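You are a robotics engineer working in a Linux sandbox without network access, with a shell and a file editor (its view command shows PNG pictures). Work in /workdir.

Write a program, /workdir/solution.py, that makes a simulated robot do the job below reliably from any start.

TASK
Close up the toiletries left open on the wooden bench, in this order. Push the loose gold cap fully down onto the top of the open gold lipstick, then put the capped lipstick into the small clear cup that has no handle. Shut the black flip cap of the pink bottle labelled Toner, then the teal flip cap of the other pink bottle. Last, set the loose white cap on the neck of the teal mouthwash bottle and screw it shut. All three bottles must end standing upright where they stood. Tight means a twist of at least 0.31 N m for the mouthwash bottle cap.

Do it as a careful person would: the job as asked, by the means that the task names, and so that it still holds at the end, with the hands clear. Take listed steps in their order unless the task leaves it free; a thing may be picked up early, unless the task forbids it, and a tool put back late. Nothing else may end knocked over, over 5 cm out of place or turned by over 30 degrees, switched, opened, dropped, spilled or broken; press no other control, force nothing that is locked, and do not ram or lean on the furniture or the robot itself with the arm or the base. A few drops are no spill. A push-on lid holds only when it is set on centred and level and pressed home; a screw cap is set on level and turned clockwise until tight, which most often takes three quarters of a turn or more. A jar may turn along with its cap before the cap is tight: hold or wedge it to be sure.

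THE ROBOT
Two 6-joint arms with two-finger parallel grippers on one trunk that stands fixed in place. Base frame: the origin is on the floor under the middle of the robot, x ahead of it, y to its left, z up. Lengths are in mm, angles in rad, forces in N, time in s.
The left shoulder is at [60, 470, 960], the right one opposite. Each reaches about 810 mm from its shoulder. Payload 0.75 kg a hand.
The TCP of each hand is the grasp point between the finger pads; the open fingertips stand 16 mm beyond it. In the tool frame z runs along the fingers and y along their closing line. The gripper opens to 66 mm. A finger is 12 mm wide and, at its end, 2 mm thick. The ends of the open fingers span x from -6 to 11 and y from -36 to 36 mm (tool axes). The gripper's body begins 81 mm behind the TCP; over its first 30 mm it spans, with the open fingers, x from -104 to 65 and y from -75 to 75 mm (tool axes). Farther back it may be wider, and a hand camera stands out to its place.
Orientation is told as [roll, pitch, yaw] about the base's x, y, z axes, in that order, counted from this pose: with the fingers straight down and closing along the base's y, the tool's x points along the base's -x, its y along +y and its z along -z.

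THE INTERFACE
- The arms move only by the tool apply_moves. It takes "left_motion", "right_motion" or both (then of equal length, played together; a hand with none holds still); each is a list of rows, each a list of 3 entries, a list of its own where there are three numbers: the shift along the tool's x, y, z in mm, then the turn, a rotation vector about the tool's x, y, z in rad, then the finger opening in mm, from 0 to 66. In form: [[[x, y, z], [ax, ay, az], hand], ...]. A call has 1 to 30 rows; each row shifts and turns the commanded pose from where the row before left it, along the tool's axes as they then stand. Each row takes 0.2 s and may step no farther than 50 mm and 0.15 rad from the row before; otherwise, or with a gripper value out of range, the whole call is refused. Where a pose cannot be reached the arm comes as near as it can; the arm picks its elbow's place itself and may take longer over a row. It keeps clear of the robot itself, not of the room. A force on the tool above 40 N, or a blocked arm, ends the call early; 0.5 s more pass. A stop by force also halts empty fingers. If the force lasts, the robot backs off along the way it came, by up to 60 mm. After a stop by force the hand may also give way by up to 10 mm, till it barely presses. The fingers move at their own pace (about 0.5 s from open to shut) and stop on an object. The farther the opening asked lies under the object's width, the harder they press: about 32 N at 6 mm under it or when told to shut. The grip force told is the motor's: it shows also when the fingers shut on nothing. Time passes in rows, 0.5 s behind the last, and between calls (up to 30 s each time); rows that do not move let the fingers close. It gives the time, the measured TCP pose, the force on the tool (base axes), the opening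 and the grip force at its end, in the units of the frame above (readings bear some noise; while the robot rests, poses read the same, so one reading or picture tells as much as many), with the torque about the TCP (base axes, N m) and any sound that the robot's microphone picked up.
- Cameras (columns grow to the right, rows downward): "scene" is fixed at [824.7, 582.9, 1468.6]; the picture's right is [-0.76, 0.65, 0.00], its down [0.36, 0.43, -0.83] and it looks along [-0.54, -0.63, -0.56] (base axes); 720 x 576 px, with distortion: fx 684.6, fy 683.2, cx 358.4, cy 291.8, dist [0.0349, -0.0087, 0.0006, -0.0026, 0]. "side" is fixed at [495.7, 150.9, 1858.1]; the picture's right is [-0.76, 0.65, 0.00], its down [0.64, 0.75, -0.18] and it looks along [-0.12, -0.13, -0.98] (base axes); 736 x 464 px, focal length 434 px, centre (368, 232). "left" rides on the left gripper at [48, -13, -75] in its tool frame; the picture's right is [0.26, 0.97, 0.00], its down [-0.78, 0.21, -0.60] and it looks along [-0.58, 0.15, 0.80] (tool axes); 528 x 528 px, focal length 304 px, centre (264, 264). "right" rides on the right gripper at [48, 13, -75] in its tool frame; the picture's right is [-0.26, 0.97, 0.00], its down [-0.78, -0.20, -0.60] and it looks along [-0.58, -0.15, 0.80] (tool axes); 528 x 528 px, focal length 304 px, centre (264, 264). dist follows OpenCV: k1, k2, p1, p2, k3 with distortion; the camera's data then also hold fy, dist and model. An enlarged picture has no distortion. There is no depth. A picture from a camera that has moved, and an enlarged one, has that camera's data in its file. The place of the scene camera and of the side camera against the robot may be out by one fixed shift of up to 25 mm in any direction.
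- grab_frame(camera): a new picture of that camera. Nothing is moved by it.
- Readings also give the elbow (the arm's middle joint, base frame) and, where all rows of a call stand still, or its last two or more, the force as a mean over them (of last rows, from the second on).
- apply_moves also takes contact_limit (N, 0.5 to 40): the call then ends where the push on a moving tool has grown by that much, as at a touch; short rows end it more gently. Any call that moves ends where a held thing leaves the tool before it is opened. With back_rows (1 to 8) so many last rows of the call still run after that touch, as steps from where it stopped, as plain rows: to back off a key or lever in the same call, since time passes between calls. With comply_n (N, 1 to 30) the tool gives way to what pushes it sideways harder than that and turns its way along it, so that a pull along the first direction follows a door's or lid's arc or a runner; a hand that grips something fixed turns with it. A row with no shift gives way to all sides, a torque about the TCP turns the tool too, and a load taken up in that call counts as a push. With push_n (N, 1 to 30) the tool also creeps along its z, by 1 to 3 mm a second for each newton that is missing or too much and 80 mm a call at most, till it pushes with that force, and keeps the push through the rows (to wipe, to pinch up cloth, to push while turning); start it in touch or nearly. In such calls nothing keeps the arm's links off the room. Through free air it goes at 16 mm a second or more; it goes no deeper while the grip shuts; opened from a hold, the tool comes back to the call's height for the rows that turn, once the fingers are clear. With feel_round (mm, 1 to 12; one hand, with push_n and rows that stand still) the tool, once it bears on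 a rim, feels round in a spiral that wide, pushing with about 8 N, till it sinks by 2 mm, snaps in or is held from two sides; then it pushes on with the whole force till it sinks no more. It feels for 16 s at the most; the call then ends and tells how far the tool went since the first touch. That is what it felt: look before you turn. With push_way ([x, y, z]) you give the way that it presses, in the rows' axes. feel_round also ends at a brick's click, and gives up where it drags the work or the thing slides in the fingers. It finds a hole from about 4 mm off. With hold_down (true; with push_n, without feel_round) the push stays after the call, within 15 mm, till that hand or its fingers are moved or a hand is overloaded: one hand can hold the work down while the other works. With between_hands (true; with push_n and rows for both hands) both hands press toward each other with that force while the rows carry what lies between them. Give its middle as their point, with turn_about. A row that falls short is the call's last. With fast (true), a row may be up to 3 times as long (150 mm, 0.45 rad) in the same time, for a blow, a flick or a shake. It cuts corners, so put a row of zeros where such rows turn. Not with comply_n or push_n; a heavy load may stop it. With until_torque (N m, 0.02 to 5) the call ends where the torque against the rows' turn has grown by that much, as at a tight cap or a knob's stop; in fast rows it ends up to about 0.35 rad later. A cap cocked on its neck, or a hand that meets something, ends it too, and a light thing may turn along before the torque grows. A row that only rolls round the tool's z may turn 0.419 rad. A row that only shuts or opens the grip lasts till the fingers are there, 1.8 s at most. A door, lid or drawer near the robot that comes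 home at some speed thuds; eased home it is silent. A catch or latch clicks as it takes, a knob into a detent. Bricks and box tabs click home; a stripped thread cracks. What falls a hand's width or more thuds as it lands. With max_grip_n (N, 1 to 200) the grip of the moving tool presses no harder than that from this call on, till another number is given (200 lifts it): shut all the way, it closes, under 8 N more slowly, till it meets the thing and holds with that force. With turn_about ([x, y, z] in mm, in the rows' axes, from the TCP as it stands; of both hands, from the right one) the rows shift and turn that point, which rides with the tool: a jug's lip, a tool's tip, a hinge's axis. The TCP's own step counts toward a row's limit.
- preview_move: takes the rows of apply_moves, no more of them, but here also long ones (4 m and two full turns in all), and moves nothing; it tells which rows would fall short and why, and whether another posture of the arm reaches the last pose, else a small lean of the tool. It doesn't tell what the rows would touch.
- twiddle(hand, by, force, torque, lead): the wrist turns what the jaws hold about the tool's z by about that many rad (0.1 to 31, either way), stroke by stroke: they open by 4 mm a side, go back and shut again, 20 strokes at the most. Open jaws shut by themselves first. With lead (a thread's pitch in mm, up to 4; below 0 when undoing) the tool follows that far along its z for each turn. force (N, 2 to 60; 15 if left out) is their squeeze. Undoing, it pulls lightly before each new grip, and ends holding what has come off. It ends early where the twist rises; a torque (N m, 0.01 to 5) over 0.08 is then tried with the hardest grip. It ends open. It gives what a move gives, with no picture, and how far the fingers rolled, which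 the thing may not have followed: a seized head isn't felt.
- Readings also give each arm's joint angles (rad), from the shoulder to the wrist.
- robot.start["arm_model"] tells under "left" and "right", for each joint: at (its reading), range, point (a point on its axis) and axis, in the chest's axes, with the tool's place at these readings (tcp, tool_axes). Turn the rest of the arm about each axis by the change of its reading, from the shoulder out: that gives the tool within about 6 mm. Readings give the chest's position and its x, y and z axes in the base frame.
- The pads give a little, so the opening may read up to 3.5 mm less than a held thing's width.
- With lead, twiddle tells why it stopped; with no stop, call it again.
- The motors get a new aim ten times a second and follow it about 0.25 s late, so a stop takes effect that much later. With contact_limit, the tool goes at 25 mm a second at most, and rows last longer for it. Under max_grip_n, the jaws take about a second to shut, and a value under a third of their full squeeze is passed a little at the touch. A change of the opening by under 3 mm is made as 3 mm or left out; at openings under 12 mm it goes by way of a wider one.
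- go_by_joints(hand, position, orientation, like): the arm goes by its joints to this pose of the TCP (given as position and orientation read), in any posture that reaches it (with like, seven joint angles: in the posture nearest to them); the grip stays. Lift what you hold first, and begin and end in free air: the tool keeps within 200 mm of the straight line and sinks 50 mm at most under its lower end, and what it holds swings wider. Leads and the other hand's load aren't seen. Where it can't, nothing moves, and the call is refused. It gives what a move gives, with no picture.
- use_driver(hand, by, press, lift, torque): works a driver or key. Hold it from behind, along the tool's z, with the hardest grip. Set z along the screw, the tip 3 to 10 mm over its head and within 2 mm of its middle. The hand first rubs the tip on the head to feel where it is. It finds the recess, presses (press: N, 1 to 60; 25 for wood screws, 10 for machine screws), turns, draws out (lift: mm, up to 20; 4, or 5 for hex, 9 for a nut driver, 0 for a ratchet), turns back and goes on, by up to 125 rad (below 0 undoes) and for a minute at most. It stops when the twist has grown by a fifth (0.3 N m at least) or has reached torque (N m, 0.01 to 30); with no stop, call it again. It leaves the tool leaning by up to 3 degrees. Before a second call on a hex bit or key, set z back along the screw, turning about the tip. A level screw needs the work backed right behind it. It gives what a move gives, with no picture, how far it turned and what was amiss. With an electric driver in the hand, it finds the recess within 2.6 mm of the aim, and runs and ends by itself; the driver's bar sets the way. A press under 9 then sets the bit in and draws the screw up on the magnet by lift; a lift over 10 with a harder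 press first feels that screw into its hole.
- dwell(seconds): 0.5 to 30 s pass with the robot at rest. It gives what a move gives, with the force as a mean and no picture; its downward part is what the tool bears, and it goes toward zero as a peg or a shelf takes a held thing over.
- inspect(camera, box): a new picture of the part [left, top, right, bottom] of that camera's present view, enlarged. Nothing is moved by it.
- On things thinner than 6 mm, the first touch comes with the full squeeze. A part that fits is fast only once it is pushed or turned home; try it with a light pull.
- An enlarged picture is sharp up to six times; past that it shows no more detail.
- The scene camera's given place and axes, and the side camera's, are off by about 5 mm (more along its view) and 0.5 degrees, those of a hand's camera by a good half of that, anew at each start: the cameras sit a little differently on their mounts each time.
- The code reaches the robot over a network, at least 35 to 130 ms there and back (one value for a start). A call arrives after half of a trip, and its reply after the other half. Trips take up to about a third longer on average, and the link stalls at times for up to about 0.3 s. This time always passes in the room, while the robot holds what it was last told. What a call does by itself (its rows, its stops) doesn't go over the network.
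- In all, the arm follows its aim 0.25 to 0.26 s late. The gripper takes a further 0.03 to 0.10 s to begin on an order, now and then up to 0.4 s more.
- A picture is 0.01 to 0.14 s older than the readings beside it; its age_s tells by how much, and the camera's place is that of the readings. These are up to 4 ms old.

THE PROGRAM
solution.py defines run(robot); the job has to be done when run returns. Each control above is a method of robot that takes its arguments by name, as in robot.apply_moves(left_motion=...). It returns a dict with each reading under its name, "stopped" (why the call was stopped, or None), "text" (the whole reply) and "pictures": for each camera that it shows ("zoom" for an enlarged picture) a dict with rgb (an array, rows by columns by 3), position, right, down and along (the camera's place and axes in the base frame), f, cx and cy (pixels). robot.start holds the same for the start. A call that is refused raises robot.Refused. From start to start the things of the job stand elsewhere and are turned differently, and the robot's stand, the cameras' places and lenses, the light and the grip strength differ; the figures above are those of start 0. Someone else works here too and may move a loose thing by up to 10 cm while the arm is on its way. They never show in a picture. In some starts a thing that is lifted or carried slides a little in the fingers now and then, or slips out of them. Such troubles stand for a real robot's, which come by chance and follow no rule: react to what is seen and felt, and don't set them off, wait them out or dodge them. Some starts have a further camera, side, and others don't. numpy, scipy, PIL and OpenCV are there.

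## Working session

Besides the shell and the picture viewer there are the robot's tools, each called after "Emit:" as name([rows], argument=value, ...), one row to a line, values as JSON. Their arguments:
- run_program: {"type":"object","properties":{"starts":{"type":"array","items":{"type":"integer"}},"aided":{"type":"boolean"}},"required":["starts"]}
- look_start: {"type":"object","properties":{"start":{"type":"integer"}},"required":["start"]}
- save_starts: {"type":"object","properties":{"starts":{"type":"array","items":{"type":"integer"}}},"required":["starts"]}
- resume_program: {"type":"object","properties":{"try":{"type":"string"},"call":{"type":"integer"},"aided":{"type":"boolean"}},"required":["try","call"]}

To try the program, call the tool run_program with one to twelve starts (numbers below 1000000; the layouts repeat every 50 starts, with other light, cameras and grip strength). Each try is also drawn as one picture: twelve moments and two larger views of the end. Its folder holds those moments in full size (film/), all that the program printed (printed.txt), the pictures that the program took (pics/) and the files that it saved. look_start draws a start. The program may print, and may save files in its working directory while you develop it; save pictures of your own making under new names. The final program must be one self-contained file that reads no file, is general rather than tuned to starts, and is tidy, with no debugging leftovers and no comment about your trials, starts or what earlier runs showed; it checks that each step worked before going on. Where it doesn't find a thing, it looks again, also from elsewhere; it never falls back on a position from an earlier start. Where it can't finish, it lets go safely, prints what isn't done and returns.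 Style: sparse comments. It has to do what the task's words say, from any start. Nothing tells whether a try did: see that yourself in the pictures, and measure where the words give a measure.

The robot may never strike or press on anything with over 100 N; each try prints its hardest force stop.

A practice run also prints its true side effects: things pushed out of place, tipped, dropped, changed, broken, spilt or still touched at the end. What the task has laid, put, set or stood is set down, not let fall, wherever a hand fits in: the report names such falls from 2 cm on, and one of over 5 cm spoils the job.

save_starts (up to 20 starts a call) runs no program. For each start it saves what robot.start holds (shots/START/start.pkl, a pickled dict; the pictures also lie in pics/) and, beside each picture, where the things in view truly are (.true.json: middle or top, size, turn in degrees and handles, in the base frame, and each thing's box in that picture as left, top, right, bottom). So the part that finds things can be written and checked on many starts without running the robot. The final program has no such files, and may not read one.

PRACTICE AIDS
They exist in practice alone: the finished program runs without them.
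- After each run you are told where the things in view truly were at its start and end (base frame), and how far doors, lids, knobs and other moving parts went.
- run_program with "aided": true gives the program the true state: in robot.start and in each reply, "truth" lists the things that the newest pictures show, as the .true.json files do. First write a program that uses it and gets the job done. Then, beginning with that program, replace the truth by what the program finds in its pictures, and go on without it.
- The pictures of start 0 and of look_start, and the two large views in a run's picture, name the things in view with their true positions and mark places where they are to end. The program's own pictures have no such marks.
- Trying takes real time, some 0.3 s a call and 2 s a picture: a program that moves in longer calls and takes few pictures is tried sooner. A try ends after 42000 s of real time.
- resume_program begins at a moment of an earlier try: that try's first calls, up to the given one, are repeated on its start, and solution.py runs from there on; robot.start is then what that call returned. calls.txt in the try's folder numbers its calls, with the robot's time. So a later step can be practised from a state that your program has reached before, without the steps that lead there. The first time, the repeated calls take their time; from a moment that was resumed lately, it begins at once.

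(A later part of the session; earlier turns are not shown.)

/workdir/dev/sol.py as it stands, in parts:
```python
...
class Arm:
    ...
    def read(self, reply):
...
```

View /workdir/runs/048_start618802/film.png

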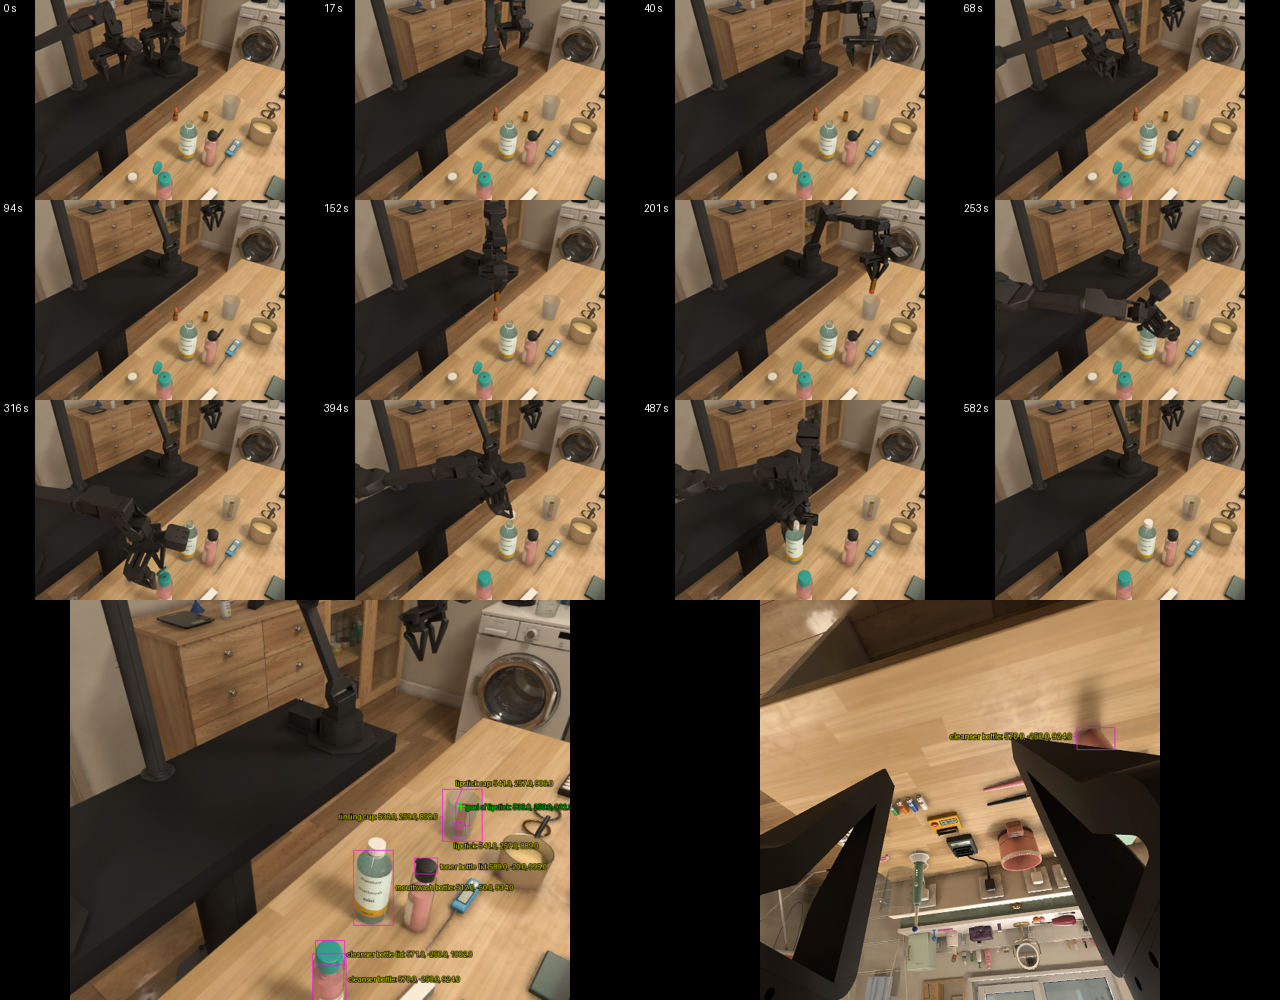

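Emit:
run_program(starts=[777797,950018,47140,402225,129938], aided=false)

```text
start 777797: the program ran to its end; ended at 668 s after 372 calls; force stops 0; side effects: none; picture: runs/049_start777797/film.png
truly, at the start (base frame, mm): lipstick middle [531.0, -130.0, 884.0], turned -179.0 degrees; rinsing cup middle [432.0, 192.0, 898.0], turned 167.0 degrees; toner bottle lid middle [613.0, -70.0, 1009.0], turned to 100.0 degrees (shut 0.0, open 150.0); cleanser bottle lid middle [546.0, -300.0, 1016.0], turned to 100.0 degrees (shut 0.0, open 150.0); mouthwash bottle middle [424.0, -57.0, 934.0], turned -171.0 degrees; mouthwash bottle cap middle [430.0, -290.0, 858.0], turned 90.0 degrees; lipstick cap middle [470.0, 120.0, 873.0], turned 90.0 degrees; cleanser bottle middle [570.0, -300.0, 924.0], turned 90.0 degrees; toner bottle middle [590.0, -70.0, 921.0], turned -90.0 degrees
truly, at the end (base frame, mm): lipstick middle [436.0, 195.0, 889.0], turned 149.0 degrees; rinsing cup middle [432.0, 192.0, 898.0], turned 166.0 degrees; toner bottle lid middle [589.0, -70.0, 995.0], turned to -0.0 degrees (shut 0.0, open 150.0); cleanser bottle lid middle [570.0, -300.0, 1002.0], turned to -0.0 degrees (shut 0.0, open 150.0); mouthwash bottle middle [422.0, -59.0, 934.0], turned -171.0 degrees; cleanser bottle middle [570.0, -300.0, 925.0], turned 90.0 degrees; lipstick cap middle [436.0, 195.0, 906.0], turned 64.0 degrees; mouthwash bottle cap middle [422.0, -59.0, 1014.0], turned -148.0 degrees
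truly, parts that move: toner bottle lid turns from 0 (shut) to 150 (open) degrees: 100 at the start, -0 to 100 on the way, -0 at the end; cleanser bottle lid turns from 0 (shut) to 150 (open) degrees: 100 at the start, -0 to 100 on the way, -0 at the end; bath thermometer power button slides from 0 (shut) to 2 (open) mm: -0 at the start, -0 to -0 on the way, -0 at the end; wax heater dial turns from 0 (shut) to 140 (open) degrees: 0 at the start, 0 to 0 on the way, 0 at the end; label printer print button slides from 0 (shut) to 2 (open) mm: -0 at the start, -0 to -0 on the way, -0 at the end; steriliser box start button slides from 0 (shut) to 2 (open) mm: -0 at the start, -0 to -0 on the way, -0 at the end; steriliser box lid turns from 0 (shut) to 105 (open) degrees: -0 at the start, -0 to -0 on the way, -0 at the end; brush washer power button slides from 0 (shut) to 2 (open) mm: -0 at the start, -0 to -0 on the way, -0 at the end
All done.

start 950018: the program ran to its end; ended at 572 s after 330 calls; force stops 0; side effects: none; picture: runs/049_start950018/film.png
truly, at the start (base frame, mm): lipstick middle [354.0, 211.0, 884.0], turned 42.0 degrees; rinsing cup middle [407.0, 395.0, 898.0], turned -2.0 degrees; toner bottle lid middle [563.0, 30.0, 1009.0], turned to 100.0 degrees (shut 0.0, open 150.0); cleanser bottle lid middle [496.0, -200.0, 1016.0], turned to 100.0 degrees (shut 0.0, open 150.0); mouthwash bottle middle [422.0, -118.0, 934.0], turned -121.0 degrees; mouthwash bottle cap middle [380.0, -190.0, 858.0], turned 90.0 degrees; lipstick cap middle [420.0, 220.0, 873.0], turned 90.0 degrees; cleanser bottle middle [520.0, -200.0, 924.0], turned 90.0 degrees; toner bottle middle [540.0, 30.0, 921.0], turned -90.0 degrees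; bath thermometer power button middle [585.0, 172.0, 865.0], slid to -0.0 (shut 0.0, open 2.0); bath thermometer middle [585.0, 90.0, 857.0], turned -90.0 degrees; nail buffer middle [610.0, -110.0, 861.0], turned 82.0 degrees
truly, at the end (base frame, mm): lipstick middle [409.0, 396.0, 889.0], turned 71.0 degrees; rinsing cup middle [407.0, 395.0, 898.0], turned -3.0 degrees; toner bottle lid middle [539.0, 30.0, 995.0], turned to -0.0 degrees (shut 0.0, open 150.0); cleanser bottle lid middle [520.0, -200.0, 1002.0], turned to -0.0 degrees (shut 0.0, open 150.0); mouthwash bottle middle [418.0, -118.0, 934.0], turned -120.0 degrees; lipstick cap middle [409.0, 396.0, 906.0], turned 113.0 degrees; mouthwash bottle cap middle [418.0, -118.0, 1014.0], turned -168.0 degrees; cleanser bottle middle [520.0, -200.0, 925.0], turned 90.0 degrees; rechargeable battery middle [600.0, -577.0, 857.0], turned 90.0 degrees; bangle middle [620.0, 435.0, 853.0], turned 90.0 degrees; bangle middle [620.0, 510.0, 853.0], turned 90.0 degrees; rechargeable battery middle [600.0, -603.0, 857.0], turned 90.0 degrees; blusher brush middle [600.0, -340.0, 863.0], turned 95.0 degrees; rechargeable battery middle [600.0, -629.0, 857.0], turned 90.0 degrees
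truly, parts that move: toner bottle lid turns from 0 (shut) to 150 (open) degrees: 100 at the start, -0 to 100 on the way, -0 at the end; cleanser bottle lid turns from 0 (shut) to 150 (open) degrees: 100 at the start, -0 to 100 on the way, -0 at the end; bath thermometer power button slides from 0 (shut) to 2 (open) mm: -0 at the start, -0 to -0 on the way, -0 at the end; wax heater dial turns from 0 (shut) to 140 (open) degrees: 0 at the start, 0 to 0 on the way, 0 at the end; label printer print button slides from 0 (shut) to 2 (open) mm: -0 at the start, -0 to -0 on the way, -0 at the end; steriliser box start button slides from 0 (shut) to 2 (open) mm: -0 at the start, -0 to -0 on the way, -0 at the end; brush washer power button slides from 0 (shut) to 2 (open) mm: -0 at the start, -0 to -0 on the way, -0 at the end; steriliser box lid turns from 0 (shut) to 105 (open) degrees: -0 at the start, -0 to -0 on the way, -0 at the end
All done.

start 47140: the program ran to its end; ended at 584 s after 337 calls; force stops 0; side effects: none; picture: runs/049_start47140/film.png
truly, at the start (base frame, mm): lipstick middle [379.0, -62.0, 884.0], turned -28.0 degrees; rinsing cup middle [369.0, 276.0, 898.0], turned 131.0 degrees; toner bottle lid middle [563.0, -20.0, 1009.0], turned to 100.0 degrees (shut 0.0, open 150.0); cleanser bottle lid middle [496.0, -250.0, 1016.0], turned to 100.0 degrees (shut 0.0, open 150.0); mouthwash bottle middle [448.0, -207.0, 934.0], turned -4.0 degrees; mouthwash bottle cap middle [380.0, -240.0, 858.0], turned 90.0 degrees; cleanser bottle middle [520.0, -250.0, 924.0], turned 90.0 degrees; bangle middle [620.0, 460.0, 853.0], turned 90.0 degrees; bangle middle [620.0, 385.0, 853.0], turned 90.0 degrees; toner bottle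 middle [540.0, -20.0, 921.0], turned -90.0 degrees; press-on nail stand middle [630.0, 600.0, 861.0], turned -90.0 degrees; lipstick cap middle [420.0, 170.0, 873.0], turned 90.0 degrees; finger ring middle [695.0, 425.0, 852.0], turned 90.0 degrees; nail buffer middle [610.0, -160.0, 861.0], turned 82.0 degrees; wax pot middle [640.0, 255.0, 890.0], turned -180.0 degrees; press-on nail stand middle [630.0, 730.0, 861.0], turned -90.0 degrees
truly, at the end (base frame, mm): lipstick middle [380.0, 268.0, 889.0], turned 0.0 degrees; rinsing cup middle [369.0, 276.0, 898.0], turned 131.0 degrees; toner bottle lid middle [539.0, -20.0, 995.0], turned to -0.0 degrees (shut 0.0, open 150.0); cleanser bottle lid middle [521.0, -250.0, 1002.0], turned to -0.0 degrees (shut 0.0, open 150.0); mouthwash bottle middle [448.0, -207.0, 934.0], turned -11.0 degrees; lipstick cap middle [380.0, 268.0, 906.0], turned 43.0 degrees; mouthwash bottle cap middle [448.0, -207.0, 1014.0], turned 166.0 degrees; cleanser bottle middle [520.0, -250.0, 925.0], turned 90.0 degrees; blusher brush middle [600.0, -390.0, 863.0], turned 95.0 degrees; bangle middle [620.0, 460.0, 853.0], turned 90.0 degrees; bangle middle [620.0, 385.0, 853.0], turned 90.0 degrees; rechargeable battery middle [600.0, -627.0, 857.0], turned 90.0 degrees
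truly, parts that move: toner bottle lid turns from 0 (shut) to 150 (open) degrees: 100 at the start, -0 to 100 on the way, -0 at the end; cleanser bottle lid turns from 0 (shut) to 150 (open) degrees: 100 at the start, -0 to 100 on the way, -0 at the end; bath thermometer power button slides from 0 (shut) to 2 (open) mm: -0 at the start, -0 to -0 on the way, -0 at the end; wax heater dial turns from 0 (shut) to 140 (open) degrees: 0 at the start, 0 to 0 on the way, 0 at the end; label printer print button slides from 0 (shut) to 2 (open) mm: -0 at the start, -0 to -0 on the way, -0 at the end; steriliser box start button slides from 0 (shut) to 2 (open) mm: -0 at the start, -0 to -0 on the way, -0 at the end; brush washer power button slides from 0 (shut) to 2 (open) mm: -0 at the start, -0 to -0 on the way, -0 at the end; steriliser box lid turns from 0 (shut) to 105 (open) degrees: -0 at the start, -0 to -0 on the way, -0 at the end
All done.

start 402225: the program ran to its end; ended at 529 s after 304 calls; force stops 0; side effects: none; picture: runs/049_start402225/film.png
truly, at the start (base frame, mm): lipstick middle [366.0, 131.0, 884.0], turned -63.0 degrees; rinsing cup middle [492.0, 222.0, 898.0], turned -101.0 degrees; toner bottle lid middle [563.0, -20.0, 1009.0], turned to 100.0 degrees (shut 0.0, open 150.0); cleanser bottle lid middle [496.0, -250.0, 1016.0], turned to 100.0 degrees (shut 0.0, open 150.0); mouthwash bottle middle [436.0, -166.0, 934.0], turned -88.0 degrees; mouthwash bottle cap middle [380.0, -240.0, 858.0], turned 90.0 degrees; lipstick cap middle [420.0, 170.0, 873.0], turned 90.0 degrees; cleanser bottle middle [520.0, -250.0, 924.0], turned 90.0 degrees; toner bottle middle [540.0, -20.0, 921.0], turned -90.0 degrees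; bath thermometer power button middle [585.0, 122.0, 865.0], slid to -0.0 (shut 0.0, open 2.0); bath thermometer middle [585.0, 40.0, 857.0], turned -90.0 degrees; nail buffer middle [610.0, -160.0, 861.0], turned 82.0 degrees; blusher brush middle [600.0, -390.0, 863.0], turned 95.0 degrees
truly, at the end (base frame, mm): lipstick middle [492.0, 222.0, 889.0], turned -46.0 degrees; rinsing cup middle [492.0, 222.0, 898.0], turned -101.0 degrees; toner bottle lid middle [539.0, -20.0, 995.0], turned to -0.0 degrees (shut 0.0, open 150.0); cleanser bottle lid middle [521.0, -250.0, 1002.0], turned to -0.0 degrees (shut 0.0, open 150.0); mouthwash bottle middle [432.0, -167.0, 934.0], turned -88.0 degrees; mouthwash bottle cap middle [432.0, -167.0, 1014.0], turned -143.0 degrees; cleanser bottle middle [520.0, -250.0, 925.0], turned 90.0 degrees; lipstick cap middle [492.0, 222.0, 906.0], turned 43.0 degrees; blusher brush middle [600.0, -390.0, 863.0], turned 95.0 degrees; rechargeable battery middle [600.0, -627.0, 857.0], turned 90.0 degrees; bangle middle [620.0, 385.0, 853.0], turned 90.0 degrees
truly, parts that move: toner bottle lid turns from 0 (shut) to 150 (open) degrees: 100 at the start, -0 to 100 on the way, -0 at the end; cleanser bottle lid turns from 0 (shut) to 150 (open) degrees: 100 at the start, 0 to 100 on the way, -0 at the end; bath thermometer power button slides from 0 (shut) to 2 (open) mm: -0 at the start, -0 to -0 on the way, -0 at the end; wax heater dial turns from 0 (shut) to 140 (open) degrees: 0 at the start, 0 to 0 on the way, 0 at the end; label printer print button slides from 0 (shut) to 2 (open) mm: -0 at the start, -0 to -0 on the way, -0 at the end; steriliser box start button slides from 0 (shut) to 2 (open) mm: -0 at the start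, -0 to -0 on the way, -0 at the end; brush washer power button slides from 0 (shut) to 2 (open) mm: -0 at the start, -0 to -0 on the way, -0 at the end; steriliser box lid turns from 0 (shut) to 105 (open) degrees: -0 at the start, -0 to -0 on the way, -0 at the end
All done.

start 129938: the program ran to its end; ended at 550 s after 332 calls; force stops 0; side effects: none; picture: runs/049_start129938/film.png
truly, at the start (base frame, mm): lipstick middle [478.0, 159.0, 884.0], turned 56.0 degrees; rinsing cup middle [480.0, 368.0, 898.0], turned -35.0 degrees; toner bottle lid middle [563.0, -20.0, 1009.0], turned to 100.0 degrees (shut 0.0, open 150.0); cleanser bottle lid middle [496.0, -250.0, 1016.0], turned to 100.0 degrees (shut 0.0, open 150.0); mouthwash bottle middle [443.0, -75.0, 934.0], turned -66.0 degrees; lipstick cap middle [420.0, 170.0, 873.0], turned 90.0 degrees; mouthwash bottle cap middle [380.0, -240.0, 858.0], turned 90.0 degrees; cleanser bottle middle [520.0, -250.0, 924.0], turned 90.0 degrees; toner bottle middle [540.0, -20.0, 921.0], turned -90.0 degrees; bath thermometer power button middle [585.0, 122.0, 865.0], slid to -0.0 (shut 0.0, open 2.0); bath thermometer middle [585.0, 40.0, 857.0], turned -90.0 degrees
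truly, at the end (base frame, mm): lipstick middle [481.0, 367.0, 889.0], turned 78.0 degrees; rinsing cup middle [480.0, 368.0, 898.0], turned -35.0 degrees; toner bottle lid middle [539.0, -20.0, 995.0], turned to 0.0 degrees (shut 0.0, open 150.0); cleanser bottle lid middle [521.0, -250.0, 1002.0], turned to -0.0 degrees (shut 0.0, open 150.0); mouthwash bottle middle [439.0, -76.0, 934.0], turned -68.0 degrees; lipstick cap middle [481.0, 367.0, 906.0], turned 116.0 degrees; cleanser bottle middle [520.0, -250.0, 925.0], turned 90.0 degrees; blusher brush middle [600.0, -390.0, 863.0], turned 95.0 degrees; bangle middle [620.0, 460.0, 853.0], turned 90.0 degrees; bangle middle [620.0, 385.0, 853.0], turned 90.0 degrees; mouthwash bottle cap middle [439.0, -76.0, 1014.0], turned -162.0 degrees; rechargeable battery middle [600.0, -627.0, 857.0], turned 90.0 degrees
truly, parts that move: toner bottle lid turns from 0 (shut) to 150 (open) degrees: 100 at the start, 0 to 100 on the way, 0 at the end; cleanser bottle lid turns from 0 (shut) to 150 (open) degrees: 100 at the start, -0 to 100 on the way, -0 at the end; bath thermometer power button slides from 0 (shut) to 2 (open) mm: -0 at the start, -0 to -0 on the way, -0 at the end; wax heater dial turns from 0 (shut) to 140 (open) degrees: 0 at the start, 0 to 0 on the way, 0 at the end; label printer print button slides from 0 (shut) to 2 (open) mm: -0 at the start, -0 to -0 on the way, -0 at the end; steriliser box start button slides from 0 (shut) to 2 (open) mm: -0 at the start, -0 to -0 on the way, -0 at the end; brush washer power button slides from 0 (shut) to 2 (open) mm: -0 at the start, -0 to -0 on the way, -0 at the end; ultrasonic cleaner start button slides from 0 (shut) to 2 (open) mm: -0 at the start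, -0 to -0 on the way, -0 at the end
All done.
```

```bash
cd /workdir && cmp solution.py dev/sol.py && echo same && ls -l --time-style=full-iso solution.py && wc -l solution.py && python3 -c "import ast;ast.parse(open('solution.py').read());print('parses')" && grep -nE "open\(|pickle|np\.load|imread|imwrite|truth|^import|^from" solution.py; echo ---; grep -n "#" solution.py | head -60; echo ---; ls -ldt --time-style=full-iso runs/* | head -14
```

```text
same
-rw-r--r-- 1 agent agent 80764 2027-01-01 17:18:20.952630157 +0000 solution.py
1652 solution.py
parses
5:import re
7:import cv2
8:import numpy as np
9:from scipy.spatial.distance import cdist
10:from scipy.spatial.transform import Rotation
---
21:# ---------------------------------------------------------------- geometry
84:# ---------------------------------------------------------------- the arm's build
159:# ---------------------------------------------------------------- pictures
283:# ---------------------------------------------------------------- calibration from the wood grain
389:    # scene camera's shift and turn, bench height; for each arm joint offsets, sag, shoulder shift, camera's turn
494:# ---------------------------------------------------------------- finding things
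657:# Colours as against the wood's: log red over green, log green over blue and log green, then the spread of each.
691:# ---------------------------------------------------------------- moving
797:            # The controller ignores very small steps, so an idle shoulder is stirred within its friction band.
954:                # Rows cannot take the wrist through its straight pose.
989:# ---------------------------------------------------------------- the bench and what is on it
992:# x, y (mirrored for the right hand), height, turn, lean, roll
1237:# ---------------------------------------------------------------- the job
1243:# Offsets (outward, sideways) to try when a cap lands on the rim.
1246:# A fingertip's way over a flip lid, as (in front of the hinge, above it). It rises as it meets the lid, which would
1247:# jam under a sinking finger, and goes back the way it came.
1251:# The cap is tight once it has resisted the lesser twist for a while, or the firm one at all.
1309:            # No one grip serves both places, so the thing is set down on the way and taken anew.
---
drwxr-xr-x 4 agent agent 4096 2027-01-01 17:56:53.642326097 +0000 runs/049_start777797
drwxr-xr-x 4 agent agent 4096 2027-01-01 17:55:26.698322919 +0000 runs/049_start47140
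drwxr-xr-x 4 agent agent 4096 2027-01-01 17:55:02.898322049 +0000 runs/049_start950018
drwxr-xr-x 4 agent agent 4096 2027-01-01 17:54:55.850321792 +0000 runs/049_start129938
drwxr-xr-x 4 agent agent 4096 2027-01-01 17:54:10.510320134 +0000 runs/049_start402225
drwxr-xr-x 4 agent agent 4096 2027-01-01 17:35:36.578279421 +0000 runs/048_start700047
drwxr-xr-x 4 agent agent 4096 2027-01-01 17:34:10.134276262 +0000 runs/048_start233331
drwxr-xr-x 4 agent agent 4096 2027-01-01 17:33:43.862275301 +0000 runs/048_start364210
drwxr-xr-x 4 agent agent 4096 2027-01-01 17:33:36.738275041 +0000 runs/048_start618802
drwxr-xr-x 4 agent agent 4096 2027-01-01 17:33:14.574274231 +0000 runs/048_start81916
drwxr-xr-x 2 agent agent 4096 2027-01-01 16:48:43.922176621 +0000 runs/047_start1047
drwxr-xr-x 2 agent agent 4096 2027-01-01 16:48:43.786176616 +0000 runs/047_start2041
drwxr-xr-x 2 agent agent 4096 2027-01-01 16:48:43.658176611 +0000 runs/047_start4016
drwxr-xr-x 2 agent agent 4096 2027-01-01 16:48:43.534176607 +0000 runs/047_start3049
```

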